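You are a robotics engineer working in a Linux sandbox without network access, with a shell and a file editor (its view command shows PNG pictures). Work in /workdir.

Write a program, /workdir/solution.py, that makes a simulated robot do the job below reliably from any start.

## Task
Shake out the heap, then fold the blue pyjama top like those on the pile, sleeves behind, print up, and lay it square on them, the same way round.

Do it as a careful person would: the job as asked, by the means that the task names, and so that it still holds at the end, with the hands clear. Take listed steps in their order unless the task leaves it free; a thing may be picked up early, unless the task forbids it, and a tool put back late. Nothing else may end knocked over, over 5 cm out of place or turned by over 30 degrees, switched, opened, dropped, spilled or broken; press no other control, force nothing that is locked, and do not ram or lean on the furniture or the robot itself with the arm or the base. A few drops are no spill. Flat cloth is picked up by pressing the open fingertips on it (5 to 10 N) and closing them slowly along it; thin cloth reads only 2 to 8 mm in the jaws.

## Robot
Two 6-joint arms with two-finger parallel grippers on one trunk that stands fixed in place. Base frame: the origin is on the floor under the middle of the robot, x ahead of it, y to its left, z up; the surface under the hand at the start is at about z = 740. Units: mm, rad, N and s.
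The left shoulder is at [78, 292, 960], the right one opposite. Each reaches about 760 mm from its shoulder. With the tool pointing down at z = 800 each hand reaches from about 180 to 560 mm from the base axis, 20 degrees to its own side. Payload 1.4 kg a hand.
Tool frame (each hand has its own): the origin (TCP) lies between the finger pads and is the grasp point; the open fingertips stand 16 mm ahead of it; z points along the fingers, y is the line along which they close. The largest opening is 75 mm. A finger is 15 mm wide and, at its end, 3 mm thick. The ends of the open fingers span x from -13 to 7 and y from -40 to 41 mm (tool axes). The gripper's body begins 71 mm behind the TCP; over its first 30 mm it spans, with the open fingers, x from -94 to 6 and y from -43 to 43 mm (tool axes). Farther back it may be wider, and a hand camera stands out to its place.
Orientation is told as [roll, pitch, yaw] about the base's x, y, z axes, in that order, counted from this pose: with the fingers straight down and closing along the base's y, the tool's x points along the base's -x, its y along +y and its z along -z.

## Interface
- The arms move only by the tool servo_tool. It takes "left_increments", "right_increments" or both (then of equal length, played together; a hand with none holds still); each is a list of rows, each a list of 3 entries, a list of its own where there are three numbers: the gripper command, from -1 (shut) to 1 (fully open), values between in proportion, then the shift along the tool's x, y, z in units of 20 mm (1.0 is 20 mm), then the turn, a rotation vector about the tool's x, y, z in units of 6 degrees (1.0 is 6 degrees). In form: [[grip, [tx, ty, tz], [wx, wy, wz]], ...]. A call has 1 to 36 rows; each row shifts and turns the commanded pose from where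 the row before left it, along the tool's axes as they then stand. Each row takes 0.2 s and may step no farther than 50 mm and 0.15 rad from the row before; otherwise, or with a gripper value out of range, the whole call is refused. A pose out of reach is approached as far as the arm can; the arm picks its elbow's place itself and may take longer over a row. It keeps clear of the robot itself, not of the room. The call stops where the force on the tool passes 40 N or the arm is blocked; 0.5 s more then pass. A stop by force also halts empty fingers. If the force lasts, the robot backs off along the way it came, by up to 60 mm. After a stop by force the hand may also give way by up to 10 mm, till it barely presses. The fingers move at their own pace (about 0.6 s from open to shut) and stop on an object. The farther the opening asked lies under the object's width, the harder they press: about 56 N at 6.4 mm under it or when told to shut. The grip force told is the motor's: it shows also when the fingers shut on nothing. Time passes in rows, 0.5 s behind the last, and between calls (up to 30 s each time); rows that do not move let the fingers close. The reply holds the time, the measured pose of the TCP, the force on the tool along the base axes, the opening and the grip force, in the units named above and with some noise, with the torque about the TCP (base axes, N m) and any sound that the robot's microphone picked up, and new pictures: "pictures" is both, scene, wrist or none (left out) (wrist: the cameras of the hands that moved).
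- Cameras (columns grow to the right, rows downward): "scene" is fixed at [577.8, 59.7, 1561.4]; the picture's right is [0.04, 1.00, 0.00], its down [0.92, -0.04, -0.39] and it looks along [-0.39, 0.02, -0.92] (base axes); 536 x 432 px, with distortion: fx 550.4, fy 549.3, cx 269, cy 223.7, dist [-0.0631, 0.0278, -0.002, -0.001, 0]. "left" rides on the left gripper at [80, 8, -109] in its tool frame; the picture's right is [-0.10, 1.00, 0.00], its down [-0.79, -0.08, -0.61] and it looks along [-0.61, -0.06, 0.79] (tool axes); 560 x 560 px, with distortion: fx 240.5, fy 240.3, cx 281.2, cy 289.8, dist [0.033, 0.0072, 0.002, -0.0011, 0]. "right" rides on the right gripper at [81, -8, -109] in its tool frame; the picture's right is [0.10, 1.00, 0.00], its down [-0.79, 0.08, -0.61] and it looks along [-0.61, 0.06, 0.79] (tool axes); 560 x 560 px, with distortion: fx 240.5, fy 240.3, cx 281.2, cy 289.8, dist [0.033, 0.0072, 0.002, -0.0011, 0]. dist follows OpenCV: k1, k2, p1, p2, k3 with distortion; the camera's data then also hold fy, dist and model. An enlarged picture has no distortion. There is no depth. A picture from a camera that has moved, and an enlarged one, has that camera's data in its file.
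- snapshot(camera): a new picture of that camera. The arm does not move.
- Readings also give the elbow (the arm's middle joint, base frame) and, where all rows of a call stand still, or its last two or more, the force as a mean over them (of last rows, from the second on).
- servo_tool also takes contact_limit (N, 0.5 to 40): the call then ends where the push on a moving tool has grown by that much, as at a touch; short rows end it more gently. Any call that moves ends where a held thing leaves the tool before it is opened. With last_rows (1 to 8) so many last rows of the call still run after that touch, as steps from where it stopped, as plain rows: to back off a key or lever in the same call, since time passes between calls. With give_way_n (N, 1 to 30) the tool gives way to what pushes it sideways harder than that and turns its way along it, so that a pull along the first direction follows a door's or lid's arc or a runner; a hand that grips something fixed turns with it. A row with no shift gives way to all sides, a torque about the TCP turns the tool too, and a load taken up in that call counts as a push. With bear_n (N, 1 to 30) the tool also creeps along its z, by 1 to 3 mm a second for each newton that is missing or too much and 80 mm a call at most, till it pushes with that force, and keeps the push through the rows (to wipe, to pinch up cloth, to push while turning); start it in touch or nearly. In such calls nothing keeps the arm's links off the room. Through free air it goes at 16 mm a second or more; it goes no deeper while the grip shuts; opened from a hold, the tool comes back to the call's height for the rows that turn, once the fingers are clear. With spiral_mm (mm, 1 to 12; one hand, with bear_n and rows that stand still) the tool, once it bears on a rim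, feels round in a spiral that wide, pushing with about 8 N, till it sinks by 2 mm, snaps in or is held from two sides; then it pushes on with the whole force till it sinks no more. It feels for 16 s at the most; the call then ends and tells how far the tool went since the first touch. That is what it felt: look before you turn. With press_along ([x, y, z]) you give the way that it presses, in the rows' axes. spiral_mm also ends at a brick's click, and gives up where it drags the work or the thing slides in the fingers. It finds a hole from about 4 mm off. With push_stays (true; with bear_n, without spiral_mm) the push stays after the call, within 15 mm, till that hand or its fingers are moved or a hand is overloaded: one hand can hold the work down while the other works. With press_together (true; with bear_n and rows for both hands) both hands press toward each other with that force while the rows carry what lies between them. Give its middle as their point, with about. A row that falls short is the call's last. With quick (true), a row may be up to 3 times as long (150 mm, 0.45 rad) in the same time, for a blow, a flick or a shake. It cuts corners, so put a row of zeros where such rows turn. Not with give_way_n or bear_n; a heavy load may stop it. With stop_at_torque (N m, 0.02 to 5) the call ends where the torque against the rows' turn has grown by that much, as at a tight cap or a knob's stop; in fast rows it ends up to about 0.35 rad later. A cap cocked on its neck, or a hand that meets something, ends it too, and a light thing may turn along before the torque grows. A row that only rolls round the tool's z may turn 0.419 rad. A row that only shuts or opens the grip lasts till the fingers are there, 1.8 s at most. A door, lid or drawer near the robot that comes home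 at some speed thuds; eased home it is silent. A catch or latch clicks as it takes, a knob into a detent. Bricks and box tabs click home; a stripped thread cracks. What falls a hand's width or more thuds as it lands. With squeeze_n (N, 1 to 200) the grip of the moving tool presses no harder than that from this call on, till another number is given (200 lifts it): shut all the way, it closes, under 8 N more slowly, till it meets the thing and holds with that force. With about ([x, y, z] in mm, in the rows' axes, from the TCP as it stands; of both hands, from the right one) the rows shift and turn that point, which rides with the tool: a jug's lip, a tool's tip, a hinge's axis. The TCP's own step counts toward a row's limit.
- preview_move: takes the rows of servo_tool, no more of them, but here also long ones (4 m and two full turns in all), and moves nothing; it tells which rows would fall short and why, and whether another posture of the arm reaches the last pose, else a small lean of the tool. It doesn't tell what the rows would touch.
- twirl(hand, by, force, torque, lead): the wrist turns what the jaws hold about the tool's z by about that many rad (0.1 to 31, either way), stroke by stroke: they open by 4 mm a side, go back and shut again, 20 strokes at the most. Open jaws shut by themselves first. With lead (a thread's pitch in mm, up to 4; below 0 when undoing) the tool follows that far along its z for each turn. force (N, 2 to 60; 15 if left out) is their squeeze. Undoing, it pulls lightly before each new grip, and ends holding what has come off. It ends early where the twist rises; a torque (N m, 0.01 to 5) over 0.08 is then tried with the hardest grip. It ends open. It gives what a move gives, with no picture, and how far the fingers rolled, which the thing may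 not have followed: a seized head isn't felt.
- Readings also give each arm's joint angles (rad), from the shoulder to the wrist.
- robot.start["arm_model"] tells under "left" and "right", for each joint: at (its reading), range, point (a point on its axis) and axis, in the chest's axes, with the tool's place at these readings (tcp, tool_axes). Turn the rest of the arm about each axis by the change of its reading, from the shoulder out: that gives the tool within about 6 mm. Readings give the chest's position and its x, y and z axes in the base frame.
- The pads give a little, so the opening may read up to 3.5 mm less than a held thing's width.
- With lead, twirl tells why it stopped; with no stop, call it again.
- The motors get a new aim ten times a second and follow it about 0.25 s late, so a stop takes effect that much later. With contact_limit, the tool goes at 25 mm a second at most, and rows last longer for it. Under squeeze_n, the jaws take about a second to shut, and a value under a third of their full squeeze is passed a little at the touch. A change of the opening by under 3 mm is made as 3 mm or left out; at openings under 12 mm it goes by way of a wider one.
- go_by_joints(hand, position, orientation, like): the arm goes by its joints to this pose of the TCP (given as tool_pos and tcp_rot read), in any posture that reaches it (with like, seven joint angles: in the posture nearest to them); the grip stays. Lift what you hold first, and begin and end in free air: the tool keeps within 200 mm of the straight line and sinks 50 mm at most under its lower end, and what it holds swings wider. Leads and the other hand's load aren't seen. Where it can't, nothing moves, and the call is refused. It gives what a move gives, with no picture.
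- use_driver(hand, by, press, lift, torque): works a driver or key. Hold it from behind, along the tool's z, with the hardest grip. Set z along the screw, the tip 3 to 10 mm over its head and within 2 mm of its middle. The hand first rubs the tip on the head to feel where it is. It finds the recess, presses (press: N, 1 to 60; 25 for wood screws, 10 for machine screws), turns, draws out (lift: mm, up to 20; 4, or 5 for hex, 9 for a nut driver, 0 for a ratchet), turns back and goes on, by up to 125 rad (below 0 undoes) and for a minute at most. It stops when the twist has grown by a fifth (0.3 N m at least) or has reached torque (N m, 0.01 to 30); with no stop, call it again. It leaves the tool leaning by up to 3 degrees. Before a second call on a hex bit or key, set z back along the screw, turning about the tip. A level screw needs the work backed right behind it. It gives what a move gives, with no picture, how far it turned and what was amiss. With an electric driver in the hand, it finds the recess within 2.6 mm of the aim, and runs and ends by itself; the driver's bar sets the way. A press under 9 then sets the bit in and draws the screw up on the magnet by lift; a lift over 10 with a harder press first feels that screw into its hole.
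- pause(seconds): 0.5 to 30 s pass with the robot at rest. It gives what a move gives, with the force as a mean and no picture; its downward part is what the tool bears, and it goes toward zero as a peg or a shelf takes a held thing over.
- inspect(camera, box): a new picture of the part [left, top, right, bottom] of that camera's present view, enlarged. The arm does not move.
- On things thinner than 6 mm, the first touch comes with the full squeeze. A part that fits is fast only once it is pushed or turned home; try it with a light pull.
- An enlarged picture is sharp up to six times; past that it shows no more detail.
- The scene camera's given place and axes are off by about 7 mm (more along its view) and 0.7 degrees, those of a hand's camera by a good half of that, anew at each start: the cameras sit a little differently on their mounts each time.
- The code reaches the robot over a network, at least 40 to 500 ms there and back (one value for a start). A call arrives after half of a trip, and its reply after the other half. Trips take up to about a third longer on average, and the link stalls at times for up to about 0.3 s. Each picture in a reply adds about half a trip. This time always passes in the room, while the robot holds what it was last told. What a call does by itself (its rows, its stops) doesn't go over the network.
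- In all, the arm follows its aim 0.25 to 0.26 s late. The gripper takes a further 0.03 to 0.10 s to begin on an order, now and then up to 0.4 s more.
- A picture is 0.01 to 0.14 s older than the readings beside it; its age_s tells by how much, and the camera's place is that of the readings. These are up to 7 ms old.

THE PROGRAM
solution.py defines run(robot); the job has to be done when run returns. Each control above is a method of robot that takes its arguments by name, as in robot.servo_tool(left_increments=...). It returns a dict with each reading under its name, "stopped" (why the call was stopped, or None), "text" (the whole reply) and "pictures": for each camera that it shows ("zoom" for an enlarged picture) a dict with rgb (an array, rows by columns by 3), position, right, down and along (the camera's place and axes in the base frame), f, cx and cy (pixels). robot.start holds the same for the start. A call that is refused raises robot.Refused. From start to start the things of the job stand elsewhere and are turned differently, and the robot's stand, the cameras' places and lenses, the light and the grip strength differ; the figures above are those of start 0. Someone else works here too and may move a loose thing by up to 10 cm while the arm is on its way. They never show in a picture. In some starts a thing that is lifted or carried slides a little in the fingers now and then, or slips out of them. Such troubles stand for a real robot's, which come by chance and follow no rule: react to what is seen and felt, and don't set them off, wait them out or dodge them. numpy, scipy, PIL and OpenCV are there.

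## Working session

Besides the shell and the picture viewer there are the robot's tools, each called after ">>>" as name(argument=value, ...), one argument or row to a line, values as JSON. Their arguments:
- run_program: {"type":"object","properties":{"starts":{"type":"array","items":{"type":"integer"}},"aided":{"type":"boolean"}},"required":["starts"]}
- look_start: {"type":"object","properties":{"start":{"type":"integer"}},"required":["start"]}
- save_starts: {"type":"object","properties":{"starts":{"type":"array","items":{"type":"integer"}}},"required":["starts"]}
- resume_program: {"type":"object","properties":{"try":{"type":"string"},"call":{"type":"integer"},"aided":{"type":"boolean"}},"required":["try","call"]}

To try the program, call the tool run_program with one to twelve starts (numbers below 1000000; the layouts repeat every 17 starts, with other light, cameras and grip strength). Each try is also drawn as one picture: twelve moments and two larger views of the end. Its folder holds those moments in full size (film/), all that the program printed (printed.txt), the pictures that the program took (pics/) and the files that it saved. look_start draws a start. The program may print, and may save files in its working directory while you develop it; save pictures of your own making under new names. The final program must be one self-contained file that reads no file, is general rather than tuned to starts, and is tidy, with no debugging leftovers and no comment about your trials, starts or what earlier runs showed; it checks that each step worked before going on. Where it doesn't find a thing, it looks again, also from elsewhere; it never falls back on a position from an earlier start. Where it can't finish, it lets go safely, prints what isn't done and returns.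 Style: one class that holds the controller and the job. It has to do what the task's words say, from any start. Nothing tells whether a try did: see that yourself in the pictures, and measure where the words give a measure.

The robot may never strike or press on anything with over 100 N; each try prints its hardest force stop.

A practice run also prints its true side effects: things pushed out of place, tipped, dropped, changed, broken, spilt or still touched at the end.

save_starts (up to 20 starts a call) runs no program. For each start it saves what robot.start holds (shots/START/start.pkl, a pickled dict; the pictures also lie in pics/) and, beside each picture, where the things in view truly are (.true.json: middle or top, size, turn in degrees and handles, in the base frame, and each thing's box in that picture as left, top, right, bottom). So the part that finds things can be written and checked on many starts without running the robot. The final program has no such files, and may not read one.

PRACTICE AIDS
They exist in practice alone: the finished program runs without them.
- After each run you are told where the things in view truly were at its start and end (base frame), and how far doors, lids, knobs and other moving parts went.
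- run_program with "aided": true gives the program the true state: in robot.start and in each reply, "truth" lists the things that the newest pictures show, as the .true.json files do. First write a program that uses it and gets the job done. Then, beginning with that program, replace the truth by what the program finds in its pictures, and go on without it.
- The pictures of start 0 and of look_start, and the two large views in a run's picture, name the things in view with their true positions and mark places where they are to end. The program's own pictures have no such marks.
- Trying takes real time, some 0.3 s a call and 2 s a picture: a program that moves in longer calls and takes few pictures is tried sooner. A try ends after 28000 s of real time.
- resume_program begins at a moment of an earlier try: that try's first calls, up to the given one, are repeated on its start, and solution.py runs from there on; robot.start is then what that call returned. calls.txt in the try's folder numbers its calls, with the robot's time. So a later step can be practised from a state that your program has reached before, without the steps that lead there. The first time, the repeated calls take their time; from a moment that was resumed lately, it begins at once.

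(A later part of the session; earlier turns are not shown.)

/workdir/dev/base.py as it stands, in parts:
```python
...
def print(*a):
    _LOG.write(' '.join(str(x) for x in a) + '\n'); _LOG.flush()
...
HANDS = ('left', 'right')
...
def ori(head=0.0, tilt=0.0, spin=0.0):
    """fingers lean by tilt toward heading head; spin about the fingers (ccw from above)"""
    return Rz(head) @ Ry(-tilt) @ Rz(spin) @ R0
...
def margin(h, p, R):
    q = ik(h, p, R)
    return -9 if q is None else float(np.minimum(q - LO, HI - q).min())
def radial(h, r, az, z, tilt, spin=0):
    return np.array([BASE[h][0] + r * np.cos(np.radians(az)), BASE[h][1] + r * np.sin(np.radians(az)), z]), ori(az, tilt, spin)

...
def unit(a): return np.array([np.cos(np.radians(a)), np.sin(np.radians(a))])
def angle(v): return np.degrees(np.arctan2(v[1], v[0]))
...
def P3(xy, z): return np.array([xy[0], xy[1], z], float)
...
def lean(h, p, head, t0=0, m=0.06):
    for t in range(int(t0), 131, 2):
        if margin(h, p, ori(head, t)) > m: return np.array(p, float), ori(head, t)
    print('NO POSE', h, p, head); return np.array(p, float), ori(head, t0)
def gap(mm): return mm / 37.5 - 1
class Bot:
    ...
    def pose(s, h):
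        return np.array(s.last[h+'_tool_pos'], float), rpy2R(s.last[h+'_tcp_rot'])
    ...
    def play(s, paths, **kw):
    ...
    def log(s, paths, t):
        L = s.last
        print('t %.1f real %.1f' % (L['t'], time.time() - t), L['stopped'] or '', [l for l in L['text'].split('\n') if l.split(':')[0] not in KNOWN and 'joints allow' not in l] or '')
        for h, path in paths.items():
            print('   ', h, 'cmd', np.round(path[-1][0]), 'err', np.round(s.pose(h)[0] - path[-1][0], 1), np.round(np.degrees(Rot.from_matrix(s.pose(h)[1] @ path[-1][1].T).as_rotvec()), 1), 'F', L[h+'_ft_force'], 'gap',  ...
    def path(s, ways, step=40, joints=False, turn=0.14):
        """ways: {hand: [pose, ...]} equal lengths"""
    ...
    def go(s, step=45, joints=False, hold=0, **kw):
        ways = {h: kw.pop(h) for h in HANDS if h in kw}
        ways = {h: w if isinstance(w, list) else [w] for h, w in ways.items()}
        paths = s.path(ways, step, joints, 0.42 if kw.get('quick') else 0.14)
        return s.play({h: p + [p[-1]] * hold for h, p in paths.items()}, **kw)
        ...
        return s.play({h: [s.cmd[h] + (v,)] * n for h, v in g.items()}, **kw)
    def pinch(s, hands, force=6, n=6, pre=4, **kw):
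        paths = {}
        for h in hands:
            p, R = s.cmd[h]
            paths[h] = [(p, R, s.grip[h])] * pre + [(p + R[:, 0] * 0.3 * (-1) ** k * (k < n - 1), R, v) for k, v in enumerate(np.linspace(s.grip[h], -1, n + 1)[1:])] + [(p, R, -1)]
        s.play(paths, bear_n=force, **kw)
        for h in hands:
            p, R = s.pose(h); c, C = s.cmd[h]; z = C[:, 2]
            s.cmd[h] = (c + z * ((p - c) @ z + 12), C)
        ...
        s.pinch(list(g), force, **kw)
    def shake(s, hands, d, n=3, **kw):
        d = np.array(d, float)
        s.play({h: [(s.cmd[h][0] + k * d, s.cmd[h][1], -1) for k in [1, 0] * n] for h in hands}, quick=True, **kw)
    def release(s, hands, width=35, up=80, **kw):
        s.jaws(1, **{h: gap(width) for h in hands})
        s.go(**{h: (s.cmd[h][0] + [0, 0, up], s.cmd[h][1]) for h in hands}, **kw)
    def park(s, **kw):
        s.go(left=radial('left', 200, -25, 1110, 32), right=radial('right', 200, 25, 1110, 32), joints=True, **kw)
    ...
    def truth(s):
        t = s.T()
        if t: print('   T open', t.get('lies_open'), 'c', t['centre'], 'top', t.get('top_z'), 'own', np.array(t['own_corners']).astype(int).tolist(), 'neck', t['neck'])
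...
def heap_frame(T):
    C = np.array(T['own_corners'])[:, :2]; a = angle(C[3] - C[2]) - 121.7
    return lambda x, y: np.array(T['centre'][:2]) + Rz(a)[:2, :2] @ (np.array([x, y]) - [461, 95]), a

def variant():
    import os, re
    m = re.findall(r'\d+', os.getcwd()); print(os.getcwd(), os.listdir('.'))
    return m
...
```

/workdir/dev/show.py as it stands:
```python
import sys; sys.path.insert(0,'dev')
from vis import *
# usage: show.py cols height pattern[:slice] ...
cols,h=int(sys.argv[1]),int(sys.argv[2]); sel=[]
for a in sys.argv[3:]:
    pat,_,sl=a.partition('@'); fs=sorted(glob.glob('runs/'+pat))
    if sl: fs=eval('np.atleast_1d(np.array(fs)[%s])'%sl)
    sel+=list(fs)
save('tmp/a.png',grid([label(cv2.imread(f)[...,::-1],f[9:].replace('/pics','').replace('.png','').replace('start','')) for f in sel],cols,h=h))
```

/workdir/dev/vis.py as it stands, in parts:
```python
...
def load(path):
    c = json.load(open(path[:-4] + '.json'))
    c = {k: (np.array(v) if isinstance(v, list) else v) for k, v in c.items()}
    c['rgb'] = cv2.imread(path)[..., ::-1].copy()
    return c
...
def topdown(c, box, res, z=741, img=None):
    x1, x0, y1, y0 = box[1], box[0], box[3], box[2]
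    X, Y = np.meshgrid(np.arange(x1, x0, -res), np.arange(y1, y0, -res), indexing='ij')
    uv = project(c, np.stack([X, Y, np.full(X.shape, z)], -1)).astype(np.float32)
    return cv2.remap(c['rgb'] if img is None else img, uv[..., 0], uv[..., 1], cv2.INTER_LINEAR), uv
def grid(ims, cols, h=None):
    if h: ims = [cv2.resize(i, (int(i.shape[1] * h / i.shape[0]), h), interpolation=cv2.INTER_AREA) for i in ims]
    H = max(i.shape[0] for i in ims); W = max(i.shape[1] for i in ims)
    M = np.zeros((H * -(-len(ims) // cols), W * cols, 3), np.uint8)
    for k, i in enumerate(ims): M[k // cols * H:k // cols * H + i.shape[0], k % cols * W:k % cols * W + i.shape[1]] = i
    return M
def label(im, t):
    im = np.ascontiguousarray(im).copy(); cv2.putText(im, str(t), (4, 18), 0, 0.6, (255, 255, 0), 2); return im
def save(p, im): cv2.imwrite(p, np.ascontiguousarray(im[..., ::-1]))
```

View /workdir/tmp/a.png

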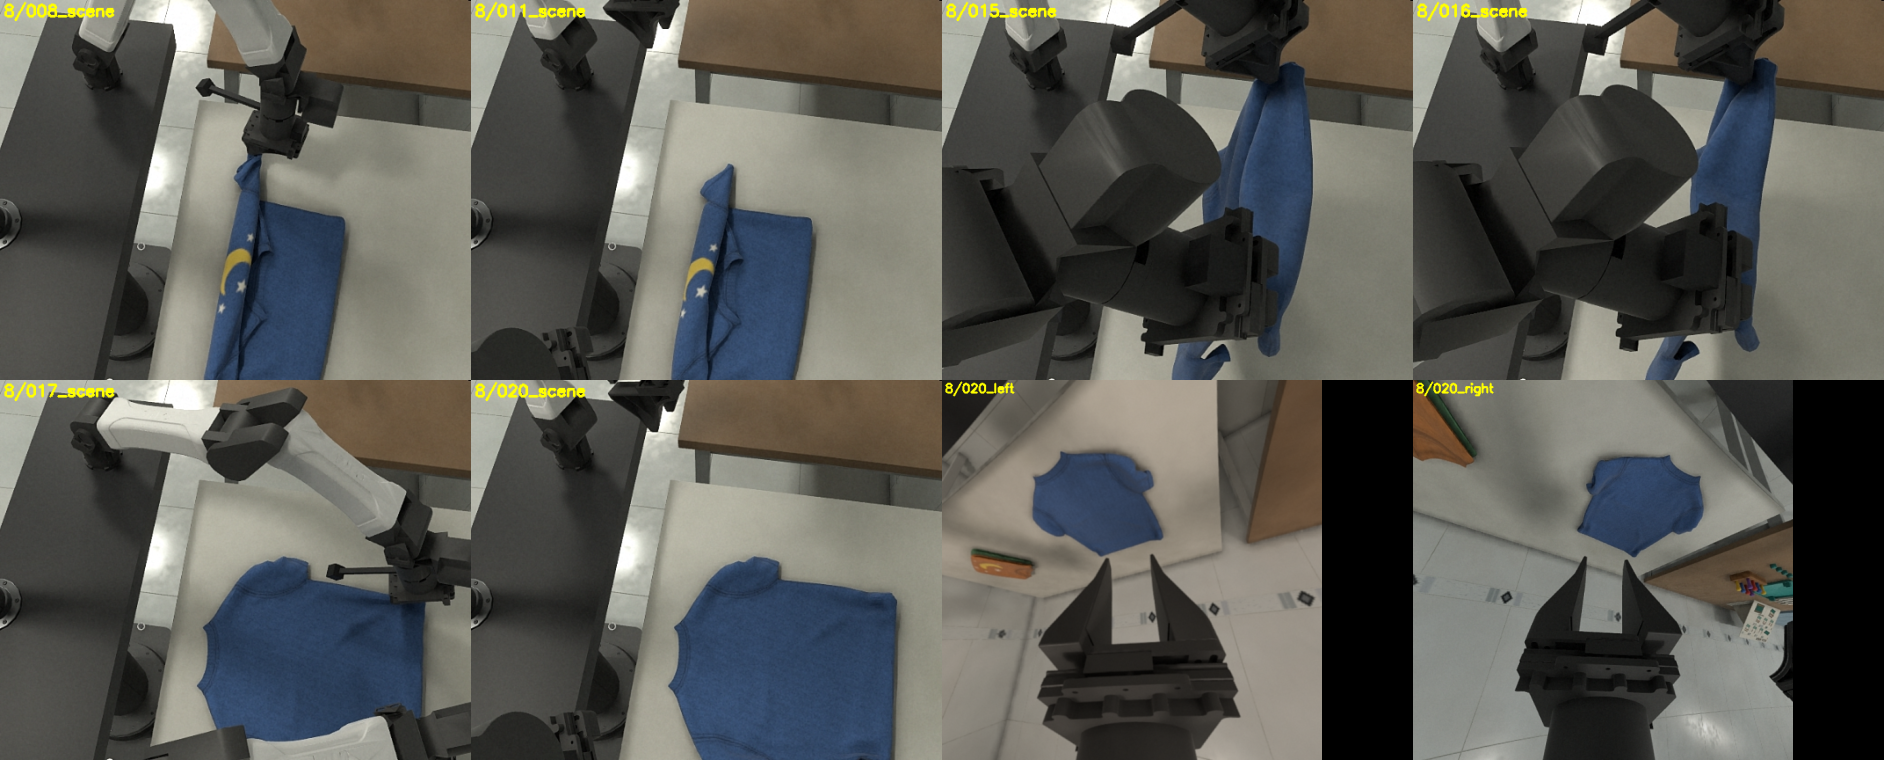

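```bash
cd /workdir; python3 - <<'E'
import sys; sys.path.insert(0,'dev')
from vis import *
out=[]
def ticks(im,box,res):
    im=np.clip(im*1.4,0,255).astype(np.uint8).copy()
    for x in range(int(np.ceil(box[0]/50))*50,int(box[1]),50):
        for y in range(int(np.ceil(box[2]/50))*50,int(box[3]),50):
            cv2.circle(im,(int((box[3]-y)/res),int((box[1]-x)/res)),1,(255,0,0),-1)
    return im
box=(250,700,-250,250); res=0.8
for f in ['runs/008_start8/pics/020_scene.png','runs/008_start8/pics/020_right.png']:
    im=ticks(topdown(load(f),box,res,z=743)[0],box,res)
    for p in [[633,137],[606,-147],[412,-169],[410,151],[291,-12]]: cv2.circle(im,(int((box[3]-p[1])/res),int((box[1]-p[0])/res)),3,(255,255,0),-1)
    out.append(im)
box=(200,650,-850,-350)
out.append(ticks(topdown(load('runs/005_start4/pics/002_zoom.png'),box,res,z=782)[0],box,res))
save('tmp/a.png',grid(out,3))
E
```

```text
(no output)
```

View /workdir/tmp/a.png

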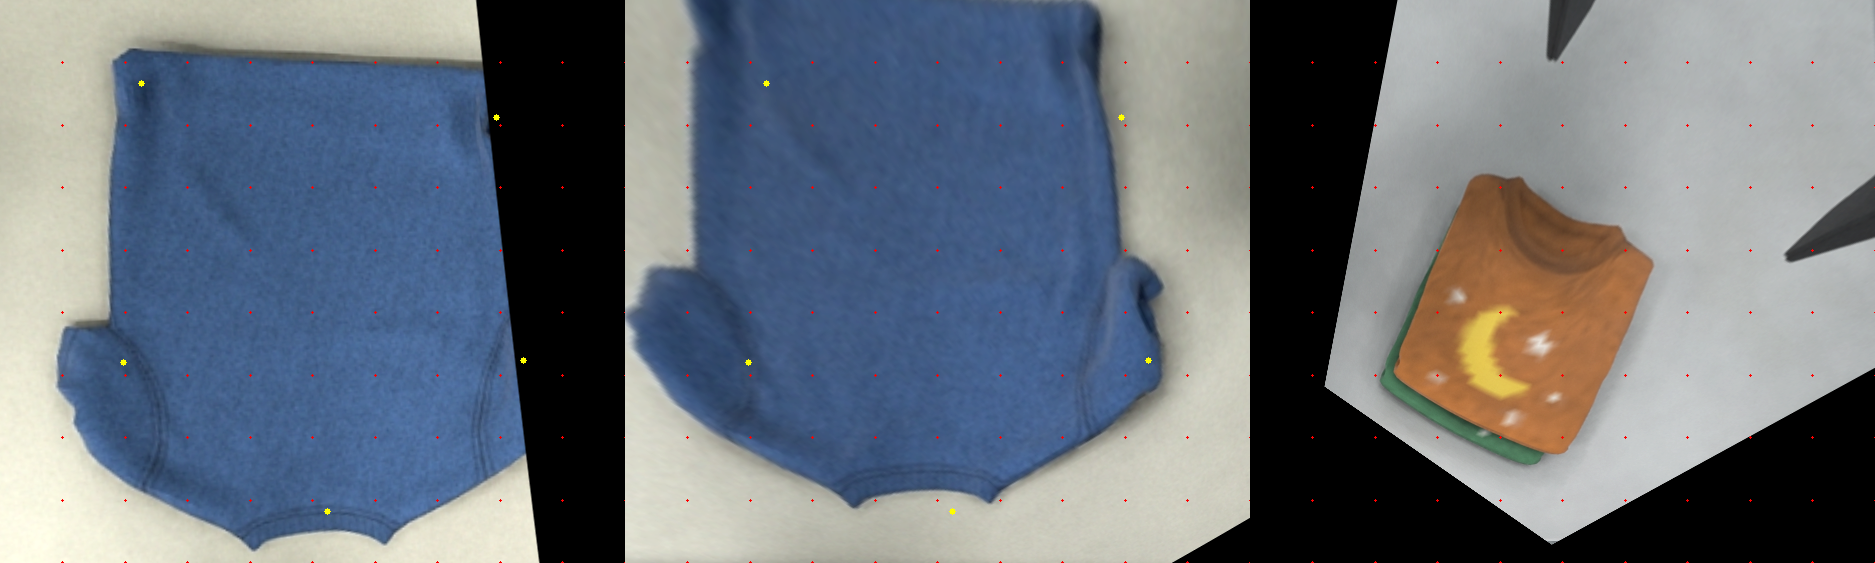

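```bash
cd /workdir
python3 - <<'E'
s=open('dev/base.py').read()
a=s.index("    def pinch("); b=s.index("    def shake(")
s=s[:a]+'''    def pinch(s, hands, mode=0, depth=14, force=6, **kw):
        paths = {}
        for h in hands:
            p, R = s.cmd[h]; g = s.grip[h]; dz = np.array([0, 0, 1.])
            if mode == 0:
                paths[h] = [(p - dz * depth * k, R, g) for k in (.5, .8, .9)] + [(p - dz * depth * .9, R, -1)]
            elif mode == 1:
                paths[h] = [(p - dz * depth * k, R, g) for k in (.5, .7)] + [(p - dz * (depth * .7 + 1.1 * (k + 1)), R, v) for k, v in enumerate(np.linspace(g, -1, 6)[1:])]
                paths[h] += [paths[h][-1]]
            else:
                paths[h] = [(p, R, g)] * 4 + [(p, R, -1)]
        if mode < 2: return s.play(paths, **kw)
        s.play(paths, bear_n=force, **kw)
        for h in hands:
            p, R = s.pose(h); c, C = s.cmd[h]; z = C[:, 2]
            s.cmd[h] = (c + z * ((p - c) @ z + 12), C)
    def take(s, g, width=40, hover=70, **kw):
        up = lambda g, d: (g[0] - d * g[1][:, 2], g[1])
        for h in g: s.grip[h] = gap(width)
        s.go(**{h: [up(g[h], hover), g[h]] for h in g})
        s.pinch(list(g), **kw)
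'''+s[b:]
a=s.index("def variant"); 
s=s[:a]+'''def startno():
    import os
    return int(os.getcwd().split('start')[-1].split('_')[0])
def own(b):
    T = b.T(); return np.array(T['own_corners'])[:, :2], np.array(T['neck'])[:2]
TIP = np.array([-3., 0, 16])
def tip(h, xy, z, head, t0=0, spin=0):
    for t in range(int(t0), 131, 2):
        R = ori(head, t, spin); p = P3(xy, z + 8 * np.sin(np.radians(t)) * (spin == 0)) - R @ TIP
        if min(margin(h, p, R), margin(h, p + [0, 0, 25], R)) > 0.06: return p, R
    print('NO POSE', h, xy, z, head); return p, R
def both(x, z, w, t, y=0, head=15):
    return dict(left=lean('left', [x, y + w / 2, z], -head, t), right=lean('right', [x, y - w / 2, z], head, t))
def seq(*ps): return {h: [p[h] for p in ps] for h in ps[0]}
def calib_views(b, n=16):
    rng = np.random.default_rng(1); heap = np.array(b.T()['centre'])
    for k in range(n):
        g = {}
        for h in HANDS:
            while True:
                az = rng.uniform(-45, 20) if h == 'left' else rng.uniform(-70, 35)
                p, R = radial(h, rng.uniform(220, 480), az, rng.uniform(920, 1120), rng.uniform(0, 50), rng.uniform(-70, 70) * (k % 2))
                if margin(h, p, R) > 0.1 and p[0] > 200 and abs(p[1]) > 130: break
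            g[h] = (p, R)
        b.go(**g, joints=True, hold=2, pictures='wrist')
        pickle.dump({k: v for k, v in b.last.items() if k != 'pictures'}, open('read%02d.pkl' % k, 'wb'))
'''
s=s.replace("s.go(**{h: (s.cmd[h][0] + [0, 0, up], s.cmd[h][1]) for h in hands}, **kw)","s.go(**{h: (s.cmd[h][0] - up * s.cmd[h][1][:, 2], s.cmd[h][1]) for h in hands}, **kw)")
open('dev/base.py','w').write(s)
E
cat > dev/exp1.py <<'E'

def unfold(b, mode, y0=0):
    F, a = heap_frame(b.T())
    b.take(dict(right=tip('right', F(530, 10), 745, a + 50, 10), left=tip('left', F(396, 178), 743, a - 100, 10)), width=50, hover=110, mode=mode)
    b.go(**{h: (b.cmd[h][0] - 110 * b.cmd[h][1][:, 2], b.cmd[h][1]) for h in HANDS})
    b.go(**seq(both(450, 1000, 400, 30), both(450, 1100, 490, 40))); b.truth()
    b.shake(HANDS, [0, 0, -80], 2)
    b.go(**seq(both(620, 1020, 490, 55), both(560, 900, 490, 40), both(420, 810, 490, 20), both(330, 775, 480, 5)), step=40); b.truth()
    b.release(HANDS, pictures='scene'); b.truth()
    C, n = own(b)
    u = (C[0] - C[1]) / np.linalg.norm(C[0] - C[1]); v = np.array([u[1], -u[0]]); th = angle(v)
    b.take(dict(left=tip('left', C[0] + 12 * v, 743, th, 5), right=tip('right', C[1] + 10 * u + 25 * v, 743, th, 5)), mode=mode)
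    w = 255
    b.go(**seq(both(500, 900, w, 30, head=0), both(400, 1200, w, 55, head=0))); b.truth()
    b.shake(HANDS, [0, 0, -80], 2); b.truth()
    b.go(**seq(both(260, 1150, w, 45, y0, head=0), both(300, 1020, w, 35, y0, head=0), both(450, 870, w, 25, y0, head=0), both(600, 765, w, 30, y0, head=0)), step=40); b.truth()
    b.release(HANDS); b.park(pictures='both'); b.truth()

def fold(b, picks, S, th, mode, width=40, lift=0.8, spin=0):
    """picks: {hand: ((s,t),(s,t))}"""
    b.take({h: tip(h, S(*p[0]), 744, th, 0, spin) for h, p in picks.items()}, width=width, mode=mode)
    ways = {}
    for h, (a, c) in picks.items():
        a, c = np.array(a, float), np.array(c, float); d = np.linalg.norm(c - a) / 2
        ways[h] = [tip(h, S(*(a + (c - a) * (1 - np.cos(k)) / 2)), 742 + 12 * k / np.pi + lift * d * np.sin(k), th, 0, spin) for k in np.linspace(0, np.pi, 7)[1:]]
    b.go(**ways, step=35); b.truth()
    b.release(list(picks), width=25)

def run(robot):
    b = Bot(robot); N = startno(); V = VAR[N]; print(N, V)
    if V.get('cal'): calib_views(b); b.park()
    mode = V['mode']
    unfold(b, mode, -60)
    C, n = own(b); ax = (C[0] + C[1]) / 2 - n; th = angle(ax); v = unit(th); u = unit(th + 90)
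    S = lambda s, t: n + (s - 28) * v + t * u
    for h, sg in (('left', 1), ('right', -1)):
        o = 'right' if h == 'left' else 'left'
        sl = ((125, 170 * sg), (125, 25 * sg)); hm = ((345, 150 * sg), (345, 45 * sg))
        if V['side'] == 0:
            fold(b, {h: sl}, S, th, mode); robot.snapshot(camera='scene'); fold(b, {h: hm}, S, th, mode)
        elif V['side'] == 1:
            fold(b, {h: hm, o: sl}, S, th, mode)
        else:
            fold(b, {h: ((185, 150 * sg), (185, 35 * sg))}, S, th, mode)
        b.park(pictures='both'); b.truth()
    if V['hem'] == 0: fold(b, {'right': ((372, 0), (90, 0))}, S, th, mode, width=75, lift=0.7)
    else: fold(b, {'right': ((372, -62), (90, -62)), 'left': ((372, 62), (90, 62))}, S, th, mode, width=35, lift=0.7)
    b.park(pictures='both'); b.truth()

VAR = {5: dict(mode=0, side=0, hem=0, cal=1), 22: dict(mode=1, side=1, hem=1), 39: dict(mode=2, side=2, hem=0),
       10: dict(mode=1, side=0, hem=1), 27: dict(mode=2, side=1, hem=0), 4: dict(mode=0, side=2, hem=1, cal=1),
       21: dict(mode=2, side=0, hem=0), 8: dict(mode=0, side=1, hem=1, cal=1), 14: dict(mode=1, side=2, hem=0),
       13: dict(mode=0, side=0, hem=1), 11: dict(mode=1, side=0, hem=0), 3: dict(mode=2, side=0, hem=1)}
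E
cat dev/base.py dev/exp1.py > solution.py
```

```text
(no output)
```

>>> run_program(
  starts=[5,22,39,10,27,4,21,8,14,13,11,3],
  aided=true,
)

```text
start 5: the program ran to its end; ended at 163 s after 63 calls; force stops 0; side effects: none; picture: runs/009_start5/film.png
truly, at the start (base frame, mm): blue pyjama top middle [436.0, 78.0, 771.0], its own corners (two of the hem, then the upper outer ends) [[358.0, 70.0, 741.0], [431.0, 80.0, 742.0], [488.0, -23.0, 741.0], [381.0, 153.0, 741.0]], the middle of its top edge [521.0, 55.0, 745.0], 20% lying open
truly, at the end (base frame, mm): blue pyjama top middle [358.0, 62.0, 765.0], its own corners (two of the hem, then the upper outer ends) [[367.0, 9.0, 785.0], [401.0, 1.0, 743.0], [406.0, 23.0, 747.0], [397.0, 119.0, 755.0]], the middle of its top edge [267.0, 27.0, 747.0], 19% lying open

start 22: the program ran to its end; ended at 84 s after 34 calls; force stops 0; side effects: none; picture: runs/009_start22/film.png
truly, at the start (base frame, mm): blue pyjama top middle [436.0, 78.0, 771.0], its own corners (two of the hem, then the upper outer ends) [[358.0, 70.0, 741.0], [431.0, 80.0, 742.0], [488.0, -23.0, 741.0], [381.0, 153.0, 741.0]], the middle of its top edge [521.0, 55.0, 745.0], 20% lying open
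truly, at the end (base frame, mm): blue pyjama top middle [425.0, 64.0, 760.0], its own corners (two of the hem, then the upper outer ends) [[602.0, 64.0, 751.0], [403.0, 5.0, 750.0], [423.0, 46.0, 741.0], [411.0, 120.0, 749.0]], the middle of its top edge [379.0, 86.0, 751.0], 29% lying open

start 39: the program ran to its end; ended at 84 s after 34 calls; force stops 0; side effects: none; picture: runs/009_start39/film.png
truly, at the start (base frame, mm): blue pyjama top middle [436.0, 78.0, 771.0], its own corners (two of the hem, then the upper outer ends) [[358.0, 70.0, 741.0], [431.0, 80.0, 742.0], [488.0, -23.0, 741.0], [381.0, 153.0, 741.0]], the middle of its top edge [521.0, 55.0, 745.0], 20% lying open
truly, at the end (base frame, mm): blue pyjama top middle [450.0, 75.0, 761.0], its own corners (two of the hem, then the upper outer ends) [[625.0, 51.0, 748.0], [447.0, 50.0, 745.0], [484.0, -4.0, 741.0], [391.0, 162.0, 752.0]], the middle of its top edge [429.0, 97.0, 741.0], 26% lying open

start 10: the program ran to its end; ended at 96 s after 46 calls; force stops 0; side effects: none; picture: runs/009_start10/film.png
truly, at the start (base frame, mm): blue pyjama top middle [433.0, 95.0, 771.0], its own corners (two of the hem, then the upper outer ends) [[355.0, 85.0, 741.0], [427.0, 97.0, 742.0], [487.0, -5.0, 741.0], [376.0, 168.0, 741.0]], the middle of its top edge [519.0, 74.0, 745.0], 20% lying open
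truly, at the end (base frame, mm): blue pyjama top middle [377.0, 66.0, 744.0], its own corners (two of the hem, then the upper outer ends) [[494.0, 114.0, 742.0], [462.0, 35.0, 742.0], [259.0, -14.0, 635.0], [349.0, 146.0, 743.0]], the middle of its top edge [242.0, -7.0, 726.0], 33% lying open

start 27: the program ran to its end; ended at 82 s after 34 calls; force stops 0; side effects: none; picture: runs/009_start27/film.png
truly, at the start (base frame, mm): blue pyjama top middle [433.0, 95.0, 771.0], its own corners (two of the hem, then the upper outer ends) [[355.0, 85.0, 741.0], [427.0, 97.0, 742.0], [487.0, -5.0, 741.0], [376.0, 168.0, 741.0]], the middle of its top edge [519.0, 74.0, 745.0], 20% lying open
truly, at the end (base frame, mm): blue pyjama top middle [412.0, 12.0, 752.0], its own corners (two of the hem, then the upper outer ends) [[486.0, 154.0, 743.0], [583.0, -99.0, 742.0], [360.0, -210.0, 742.0], [402.0, 185.0, 754.0]], the middle of its top edge [442.0, 4.0, 746.0], 46% lying open

start 4: the program ran to its end; ended at 129 s after 51 calls; force stops 0; side effects: none; picture: runs/009_start4/film.png
truly, at the start (base frame, mm): blue pyjama top middle [475.0, 56.0, 771.0], its own corners (two of the hem, then the upper outer ends) [[398.0, 42.0, 741.0], [470.0, 58.0, 742.0], [536.0, -40.0, 741.0], [414.0, 126.0, 741.0]], the middle of its top edge [562.0, 40.0, 745.0], 21% lying open
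truly, at the end (base frame, mm): blue pyjama top middle [419.0, 65.0, 764.0], its own corners (two of the hem, then the upper outer ends) [[605.0, 109.0, 744.0], [351.0, 129.0, 759.0], [537.0, 47.0, 747.0], [317.0, 37.0, 763.0]], the middle of its top edge [409.0, 129.0, 758.0], 22% lying open

start 21: the program ran to its end; ended at 113 s after 46 calls; force stops 1, the hardest at 40 N; side effects: none; picture: runs/009_start21/film.png
truly, at the start (base frame, mm): blue pyjama top middle [475.0, 56.0, 771.0], its own corners (two of the hem, then the upper outer ends) [[398.0, 42.0, 741.0], [470.0, 58.0, 742.0], [536.0, -40.0, 741.0], [414.0, 126.0, 741.0]], the middle of its top edge [562.0, 40.0, 745.0], 21% lying open
truly, at the end (base frame, mm): blue pyjama top middle [439.0, 57.0, 761.0], its own corners (two of the hem, then the upper outer ends) [[590.0, 93.0, 748.0], [414.0, 102.0, 761.0], [563.0, 25.0, 741.0], [331.0, 119.0, 762.0]], the middle of its top edge [406.0, 87.0, 741.0], 24% lying open

start 8: the program ran to its end; ended at 132 s after 51 calls; force stops 0; side effects: none; picture: runs/009_start8/film.png
truly, at the start (base frame, mm): blue pyjama top middle [493.0, 34.0, 771.0], its own corners (two of the hem, then the upper outer ends) [[421.0, 4.0, 741.0], [488.0, 35.0, 742.0], [572.0, -48.0, 741.0], [419.0, 90.0, 741.0]], the middle of its top edge [582.0, 36.0, 745.0], 21% lying open
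truly, at the end (base frame, mm): blue pyjama top middle [403.0, -24.0, 752.0], its own corners (two of the hem, then the upper outer ends) [[496.0, 28.0, 742.0], [517.0, -132.0, 742.0], [297.0, -238.0, 747.0], [409.0, 106.0, 752.0]], the middle of its top edge [245.0, 11.0, 744.0], 55% lying open

start 14: the program ran to its end; ended at 75 s after 34 calls; force stops 0; side effects: none; picture: runs/009_start14/film.png
truly, at the start (base frame, mm): blue pyjama top middle [373.0, 100.0, 771.0], its own corners (two of the hem, then the upper outer ends) [[295.0, 90.0, 741.0], [367.0, 102.0, 742.0], [428.0, 1.0, 741.0], [315.0, 173.0, 741.0]], the middle of its top edge [459.0, 79.0, 745.0], 20% lying open
truly, at the end (base frame, mm): blue pyjama top middle [412.0, 65.0, 760.0], its own corners (two of the hem, then the upper outer ends) [[606.0, 84.0, 743.0], [419.0, 103.0, 756.0], [445.0, -11.0, 741.0], [385.0, 135.0, 752.0]], the middle of its top edge [357.0, 127.0, 753.0], 28% lying open

start 13: the program ran to its end; ended at 93 s after 46 calls; force stops 0; side effects: none; picture: runs/009_start13/film.png
truly, at the start (base frame, mm): blue pyjama top middle [455.0, 94.0, 771.0], its own corners (two of the hem, then the upper outer ends) [[377.0, 92.0, 741.0], [450.0, 96.0, 742.0], [499.0, -11.0, 741.0], [407.0, 173.0, 741.0]], the middle of its top edge [538.0, 63.0, 745.0], 21% lying open
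truly, at the end (base frame, mm): blue pyjama top middle [341.0, 56.0, 754.0], its own corners (two of the hem, then the upper outer ends) [[571.0, 72.0, 742.0], [343.0, 12.0, 761.0], [404.0, 90.0, 746.0], [285.0, 78.0, 761.0]], the middle of its top edge [230.0, 79.0, 699.0], 28% lying open

start 11: the program ran to its end; ended at 101 s after 46 calls; force stops 2, the hardest at 40 N; side effects: none; picture: runs/009_start11/film.png
truly, at the start (base frame, mm): blue pyjama top middle [452.0, 57.0, 771.0], its own corners (two of the hem, then the upper outer ends) [[374.0, 61.0, 741.0], [447.0, 60.0, 742.0], [489.0, -50.0, 741.0], [409.0, 140.0, 741.0]], the middle of its top edge [533.0, 22.0, 745.0], 21% lying open
truly, at the end (base frame, mm): blue pyjama top middle [406.0, 80.0, 764.0], its own corners (two of the hem, then the upper outer ends) [[588.0, 126.0, 746.0], [426.0, 19.0, 745.0], [519.0, 78.0, 741.0], [314.0, 73.0, 790.0]], the middle of its top edge [391.0, 141.0, 749.0], 22% lying open

start 3: the program ran to its end; ended at 110 s after 46 calls; force stops 0; side effects: none; picture: runs/009_start3/film.png
truly, at the start (base frame, mm): blue pyjama top middle [360.0, 139.0, 771.0], its own corners (two of the hem, then the upper outer ends) [[291.0, 101.0, 741.0], [354.0, 139.0, 742.0], [447.0, 66.0, 741.0], [280.0, 186.0, 741.0]], the middle of its top edge [447.0, 151.0, 745.0], 21% lying open
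truly, at the end (base frame, mm): blue pyjama top middle [435.0, 54.0, 756.0], its own corners (two of the hem, then the upper outer ends) [[607.0, 58.0, 743.0], [451.0, 49.0, 746.0], [492.0, 131.0, 746.0], [362.0, 118.0, 750.0]], the middle of its top edge [332.0, 60.0, 742.0], 31% lying open
```

```bash
cd /workdir; for s in 5 22 39 10 27 4 21 8 14 13 11 3; do echo "== $s $(head -1 runs/009_start$s/log.txt)"; grep -A2 -m3 '^t' runs/009_start$s/log.txt >/dev/null; grep -B3 ' T ' runs/009_start$s/log.txt | grep cmd | sed 's/.*gap//' | tr '\n' ' '; echo; grep ' T ' runs/009_start$s/log.txt | cut -c10-15 | tr '\n' ' '; echo; done; grep -v cmd runs/009_start22/log.txt | cut -c1-200 | head -30
```

```text
== 5 5 {'mode': 0, 'side': 0, 'hem': 0, 'cal': 1}
 2.3  3.1  2.1  3.1  35.1  35.1  4.4  0.0  4.4  0.0  4.4  0.0  34.6  35.1  0.0  0.0  0.0  0.0  25.0  35.1  0.0  0.0  0.0  0.0  25.0  25.0  7.5  7.5  25.0  24.7 
 0.15   0.56   0.61   0.15   0.11   0.32   0.34   0.34   0.34   0.34   0.34   0.34   0.34   0.19   0.19  
== 22 22 {'mode': 1, 'side': 1, 'hem': 1}
 2.7  2.7  2.7  2.3  34.7  34.3  3.9  0.0  3.9  0.0  3.9  0.0  34.7  35.1  0.0  0.0  25.0  25.0  0.0  0.0  25.0  25.0  0.0  0.0  25.0  25.0 
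 0.15   0.57   0.64   0.12   0.11   0.27   0.29   0.29   0.29   0.29   0.29   0.29   0.29  
== 39 39 {'mode': 2, 'side': 2, 'hem': 0}
 2.1  2.9  2.1  2.9  35.3  34.9  4.2  0.0  4.2  0.0  4.2  0.0  35.3  35.1  0.0  0.0  25.0  35.1  0.0  0.0  25.0  25.0  0.0  25.0  25.0 
 0.16   0.54   0.57   0.13   0.13   0.25   0.27   0.26   0.26   0.26   0.26   0.26   0.26  
== 10 10 {'mode': 1, 'side': 0, 'hem': 1}
 3.5  2.0  3.5  2.0  35.5  34.8  4.0  0.0  4.0  0.0  4.0  0.0  35.0  35.0  0.0  0.0  0.0  0.0  25.0  35.0  0.0  0.0  0.0  0.0  25.0  25.0  1.2  0.0  25.2  25.0 
 0.17   0.59   0.63   0.12   0.11   0.33   0.34   0.36   0.36   0.36   0.36   0.36   0.36   0.32   0.33  
== 27 27 {'mode': 2, 'side': 1, 'hem': 0}
 2.9  2.7  2.9  2.7  34.9  34.7  0.0  0.0  0.0  0.0  0.0  0.0  35.0  35.0  0.0  0.0  25.0  25.0  0.0  0.0  25.0  25.0  0.0  25.0  25.0 
 0.14   0.52   0.54   0.54   0.54   0.54   0.54   0.46   0.46   0.46   0.46   0.46   0.46  
== 4 4 {'mode': 0, 'side': 2, 'hem': 1, 'cal': 1}
 2.8  2.4  2.8  2.4  34.6  35.3  2.4  0.0  2.4  0.0  2.4  0.0  35.3  35.0  0.0  0.0  24.8  35.0  0.0  0.0  24.8  24.8  0.0  0.0  24.8  24.8 
 0.18   0.58   0.61   0.17   0.15   0.22   0.22   0.22   0.22   0.22   0.22   0.22   0.22  
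== 21 21 {'mode': 2, 'side': 0, 'hem': 0}
 2.6  1.8  2.6  1.8  34.7  34.8  2.7  0.0  2.7  0.0  2.7  0.0  34.7  35.0  0.0  0.0  0.0  0.0  25.0  35.0  0.0  0.0  0.0  25.0  25.0  0.0  25.0  25.0 
 0.18   0.56   0.6 c  0.15   0.17   0.24   0.25   0.25   0.25   0.25   0.24   0.24   0.24   0.24   0.24  
== 8 8 {'mode': 0, 'side': 1, 'hem': 1, 'cal': 1}
 2.1  2.4  2.1  2.4  35.0  34.6  2.4  2.1  2.4  2.1  2.4  2.1  35.3  35.0  0.0  0.0  24.8  24.8  0.0  0.0  24.8  24.8  5.9  2.8  24.8  24.8 
 0.15   0.55   0.61   0.17   0.18   0.77   0.78   0.78   0.78   0.78   0.78   0.54   0.55  
== 14 14 {'mode': 1, 'side': 2, 'hem': 0}
 3.1  3.5  3.1  3.5  35.1  34.7  3.9  0.0  3.9  0.0  3.9  0.0  34.7  35.1  0.0  0.0  25.0  35.1  0.0  0.0  25.0  25.0  0.0  25.0  25.0 
 0.16   0.57   0.64   0.16   0.13   0.27   0.28   0.28   0.28   0.28   0.28   0.28   0.28  
== 13 13 {'mode': 0, 'side': 0, 'hem': 1}
 2.7  3.2  2.7  3.2  34.7  35.2  1.0  0.0  1.0  0.0  1.0  0.0  35.1  35.0  0.0  0.0  0.0  0.0  25.0  35.0  0.0  0.0  0.0  0.0  25.0  25.0  0.0  0.0  25.0  25.0 
 0.14   0.58   0.66   0.17   0.17   0.27   0.27   0.28   0.28   0.28   0.27   0.28   0.28   0.28   0.28  
== 11 11 {'mode': 1, 'side': 0, 'hem': 0}
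 2.9  3.5  2.9  3.5  34.8  35.4  4.8  0.0  4.8  0.0  4.8  0.0  35.0  35.0  0.0  0.0  0.0  0.0  25.1  35.0  0.0  0.0  0.0  25.1  25.1  0.0  25.1  25.1 
 0.17   0.59   0.65   0.14   0.13   0.2 c  0.22   0.22   0.22   0.22   0.22   0.21   0.22   0.22   0.22  
== 3 3 {'mode': 2, 'side': 0, 'hem': 1}
 2.3  2.3  2.3  2.3  35.3  35.3  5.3  0.0  5.3  0.0  5.3  0.0  35.3  35.0  0.0  0.0  0.0  0.0  25.1  35.0  0.0  0.0  0.0  0.0  25.1  25.1  0.0  0.0  25.1  25.1 
 0.15   0.57   0.62   0.15   0.11   0.29   0.31   0.3 c  0.3 c  0.3 c  0.3 c  0.3 c  0.3 c  0.31   0.31  
22 {'mode': 1, 'side': 1, 'hem': 1}
t 4.0 real 6.2  
t 6.4 real 17.3  
t 7.8 real 13.0  
t 11.5 real 25.3  
   T open 0.15 c [470.0, -8.0, 994.0] top 1102.0 own [[485, 118, 799], [478, -175, 815], [470, -244, 1061], [477, 222, 1077]] neck [490.0, 3.0, 984.0]
t 13.1 real 11.7  
t 17.4 real 28.3  
   T open 0.57 c [417.0, -3.0, 750.0] top 780.0 own [[518, 112, 741], [592, -173, 748], [355, -240, 763], [359, 224, 756]] neck [437.0, 8.0, 746.0]
t 18.6 real 10.6  
t 19.9 real 8.3  
   T open 0.64 c [411.0, -1.0, 747.0] top 775.0 own [[518, 112, 742], [589, -173, 748], [361, -231, 750], [339, 218, 763]] neck [439.0, 10.0, 746.0]
t 22.5 real 9.5  
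t 24.9 real 22.8  
t 28.4 real 43.0  
   T open 0.12 c [421.0, 127.0, 955.0] top 1206.0 own [[417, 134, 1167], [503, 67, 921], [482, 46, 741], [404, 185, 936]] neck [355.0, 125.0, 829.0]
t 30.0 real 13.8  
   T open 0.11 c [419.0, 126.0, 960.0] top 1215.0 own [[417, 134, 1176], [471, 68, 924], [456, 62, 742], [425, 186, 937]] neck [446.0, 131.0, 821.0]
t 35.0 real 51.2  
   T open 0.27 c [428.0, 64.0, 761.0] top 817.0 own [[607, 69, 750], [404, 5, 750], [423, 45, 741], [413, 119, 750]] neck [380.0, 86.0, 750.0]
t 36.3 real 8.8  
t 37.5 real 9.0  
t 40.8 real 6.2  
   T open 0.29 c [425.0, 64.0, 760.0] top 817.0 own [[602, 64, 751], [403, 5, 750], [423, 46, 741], [411, 120, 749]] neck [379.0, 86.0, 751.0]
NO POSE right [533.95745264 205.57084875] 744 -22.636333984526523
t 44.0 real 3.9  ["right hand out of reach, approached as far as the arm can: row 9 (row 9: the arm would meet the robot's body; short by 4.0 mm and 0.017 rad)"]
t 45.1 real 1.0  ["right hand out of reach, approached as far as the arm can: row 1 (row 1: the arm would meet the robot's body; short by 5.0 mm and 0.0 rad)"]
NO POSE right [530.21904553 196.60593074] 773.0 -22.636333984526523
NO POSE right [520.00552737 172.11331924] 796.2294734194975 -22.636333984526523
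t 46.7 real 1.3  ["right hand out of reach, approached as far as the arm can: row 1 (row 1: the arm would meet the robot's body; short by 29.0 mm and 0.087 rad)"]
```

```bash
cd /workdir; sed -n '/t 19.9/,/t 28.4/p' runs/009_start22/log.txt | cut -c1-160; echo; grep -n '' runs/009_start8/log.txt | sed -n '95,125p' | cut -c1-190; python3 - <<'E'
import sys,re; sys.path.insert(0,'dev')
from vis import *
out=[]
box=(200,700,-320,320); res=1.4
for s in (22,39,27,21,14,13,11,3):
    f=sorted(glob.glob(f'runs/009_start{s}/pics/*scene.png'))[1]
    T=[l for l in open(f'runs/009_start{s}/log.txt') if ' T ' in l][2]
    pts=eval(T.split('own')[1].split('neck')[0])+[eval(T.split('neck')[1])]
    im=np.clip(topdown(load(f),box,res,z=743)[0]*1.4,0,255).astype(np.uint8).copy()
    for p in pts: cv2.circle(im,(int((box[3]-p[1])/res),int((box[1]-p[0])/res)),3,(255,0,0),-1)
    out.append(label(im,s))
save('tmp/a.png',grid(out,4))
E
```

```text
t 19.9 real 8.3  
    left cmd [323. 242. 855.] err [-3.  -2.6 -4.5] [-0.8  0.7 -0.2] F [-1.6, 0.6, -4.3] gap 34.7
    right cmd [ 323. -242.  855.] err [-2.9  0.7 -4.8] [0.8 0.6 0.3] F [-0.8, 0.2, -3.4] gap 34.3
   T open 0.64 c [411.0, -1.0, 747.0] top 775.0 own [[518, 112, 742], [589, -173, 748], [361, -231, 750], [339, 218, 763]] neck [439.0, 10.0, 746.0]
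t 22.5 real 9.5  
    left cmd [525. 114. 759.] err [-2.6  0.2  8.5] [-0.4  0.3  0.1] F [-12.5, 4.1, 1.1] gap 39.8
    right cmd [ 603. -159.  760.] err [-3.9 -2.6  4.6] [0.1 0.6 0.1] F [-8.0, -1.7, 1.7] gap 39.4
t 24.9 real 22.8  
    left cmd [525. 114. 744.] err [ 1.9 -3.  17.8] [-0.8 -0.4 -0.1] F [3.7, -0.8, 5.5] gap 3.9
    right cmd [ 603. -159.  744.] err [ 3.7 -0.2 10.6] [ 0.4 -0.9  0.1] F [0.5, -0.5, 1.6] gap 0.0
t 28.4 real 43.0  

95:    left cmd [600.  68. 765.] err [ 0.6 -3.9  9.4] [-0.5 -1.3  0.4] F [-13.6, 5.3, 1.5] gap 2.4
96:    right cmd [ 600. -188.  765.] err [2.3 1.3 8. ] [-0.1 -0.8 -0.2] F [-9.7, -1.3, 1.6] gap 2.1
97:   T open 0.77 c [430.0, -29.0, 747.0] top 779.0 own [[614, 93, 742], [600, -196, 750], [278, -230, 746], [409, 106, 752]] neck [239.0, 20.0, 748.0]
98:t 87.0 real 35.6  
99:    left cmd [600.  68. 765.] err [ 1.7 -5.7 11. ] [-0.7 -1.6  0.3] F [0.3, 0.2, 0.2] gap 35.3
100:    right cmd [ 600. -188.  765.] err [2.5 2.2 8.8] [-0.1 -0.9 -0.1] F [0.0, -0.2, -0.2] gap 35.0
101:t 88.0 real 5.9  
102:    left cmd [560.  68. 834.] err [ 2.7 -1.3 -2.7] [-0.3 -0.  -0.4] F [5.5, -2.6, -0.2] gap 35.3
103:    right cmd [ 560. -188.  834.] err [ 5.2 -2.2 -3.5] [-0.  -0.5  0. ] F [3.7, 0.2, -1.0] gap 35.0
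104:t 91.0 real 5.0  
105:    left cmd [ 241.  215. 1110.] err [ 2.5 -1.8  2.9] [-0.2 -0.8  0.4] F [1.0, -3.4, 4.3] gap 35.3
106:    right cmd [ 241. -215. 1110.] err [ 4.2 -1.4  1.8] [ 0.  -0.6 -0.7] F [1.7, -0.6, 3.1] gap 35.0
107:   T open 0.78 c [430.0, -29.0, 747.0] top 779.0 own [[614, 92, 741], [599, -206, 749], [278, -230, 746], [409, 106, 752]] neck [240.0, 20.0, 748.0]
108:t 94.2 real 2.4 stopped in row 12 (left hand): the arm was blocked (arm near the other arm); the commanded pose is now the measured one ['left hand out of reach, approached as far as the
109:    left cmd [573. 103. 761.] err [-66.1  15.7 102.1] [-1.1 -1.7 -2.6] F [4.1, -1.7, 0.1] gap 39.5
110:    right cmd [358. 169. 759.] err [-52.6 -47.3  89.2] [0.1 1.5 4.9] F [0.7, 2.7, -2.1] gap 40.2
111:t 96.0 real 1.3  ['stops so far: 1']
112:    left cmd [507. 119. 850.] err [ 0.4 -0.3  7.4] [-0.1 -0.3  0.1] F [3.1, -1.5, -0.3] gap 0.0
113:    right cmd [305. 122. 836.] err [ 1.4  1.8 10.4] [ 0.6 -0.2 -0.1] F [0.4, 2.7, -0.3] gap 0.0
114:t 97.1 real 1.0  ['left hand out of reach, approached as far as the arm can: row 2 (row 2: the arm would meet the other arm; short by 18.0 mm and 0.0 rad)', 'the right forearm leant on s
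115:    left cmd [550.   1. 771.] err [ -7.1 106.5  63.2] [ 0.1  4.4 -1.8] F [-5.8, 2.1, 0.1] gap 0.0
116:    right cmd [337.  25. 770.] err [  2.8 126.6  52.8] [ -5.3 -35.9   1.5] F [-4.0, -8.9, -0.4] gap 0.0
117:   T open 0.78 c [430.0, -29.0, 747.0] top 779.0 own [[614, 92, 741], [599, -206, 749], [278, -230, 746], [409, 106, 752]] neck [240.0, 20.0, 748.0]
118:t 98.2 real 1.4  ['stops so far: 1']
119:    left cmd [543. 107. 834.] err [ 0.3 -0.5  0.1] [-0.1 -0.1  0.2] F [-0.6, 0.9, 1.2] gap 24.8
120:    right cmd [340. 152. 823.] err [-0.4 -0.5 -1.1] [-0.4  0.3  0.1] F [-3.6, -6.5, -0.1] gap 24.8
121:t 98.9 real 0.8  ['right hand out of reach, approached as far as the arm can: row 1 (row 1: the arm would meet the other arm; short by 34.0 mm and 0.0 rad)', 'stops so far: 1']
122:    left cmd [514. 116. 908.] err [ 15.3  -3.8 -50.9] [0.3 1.2 0.2] F [8.5, -2.0, 0.0] gap 24.8
123:    right cmd [293. 158. 887.] err [ 43.9  -9.6 -65.7] [-1.1  0.6 -0.2] F [-2.3, -6.7, -1.0] gap 24.8
124:t 102.4 real 4.1  ['stops so far: 1']
125:    left cmd [ 241.  215. 1110.] err [-1.7 -3.6  7.8] [-0.2 -1.2  1. ] F [0.9, -0.5, 3.2] gap 24.8
```

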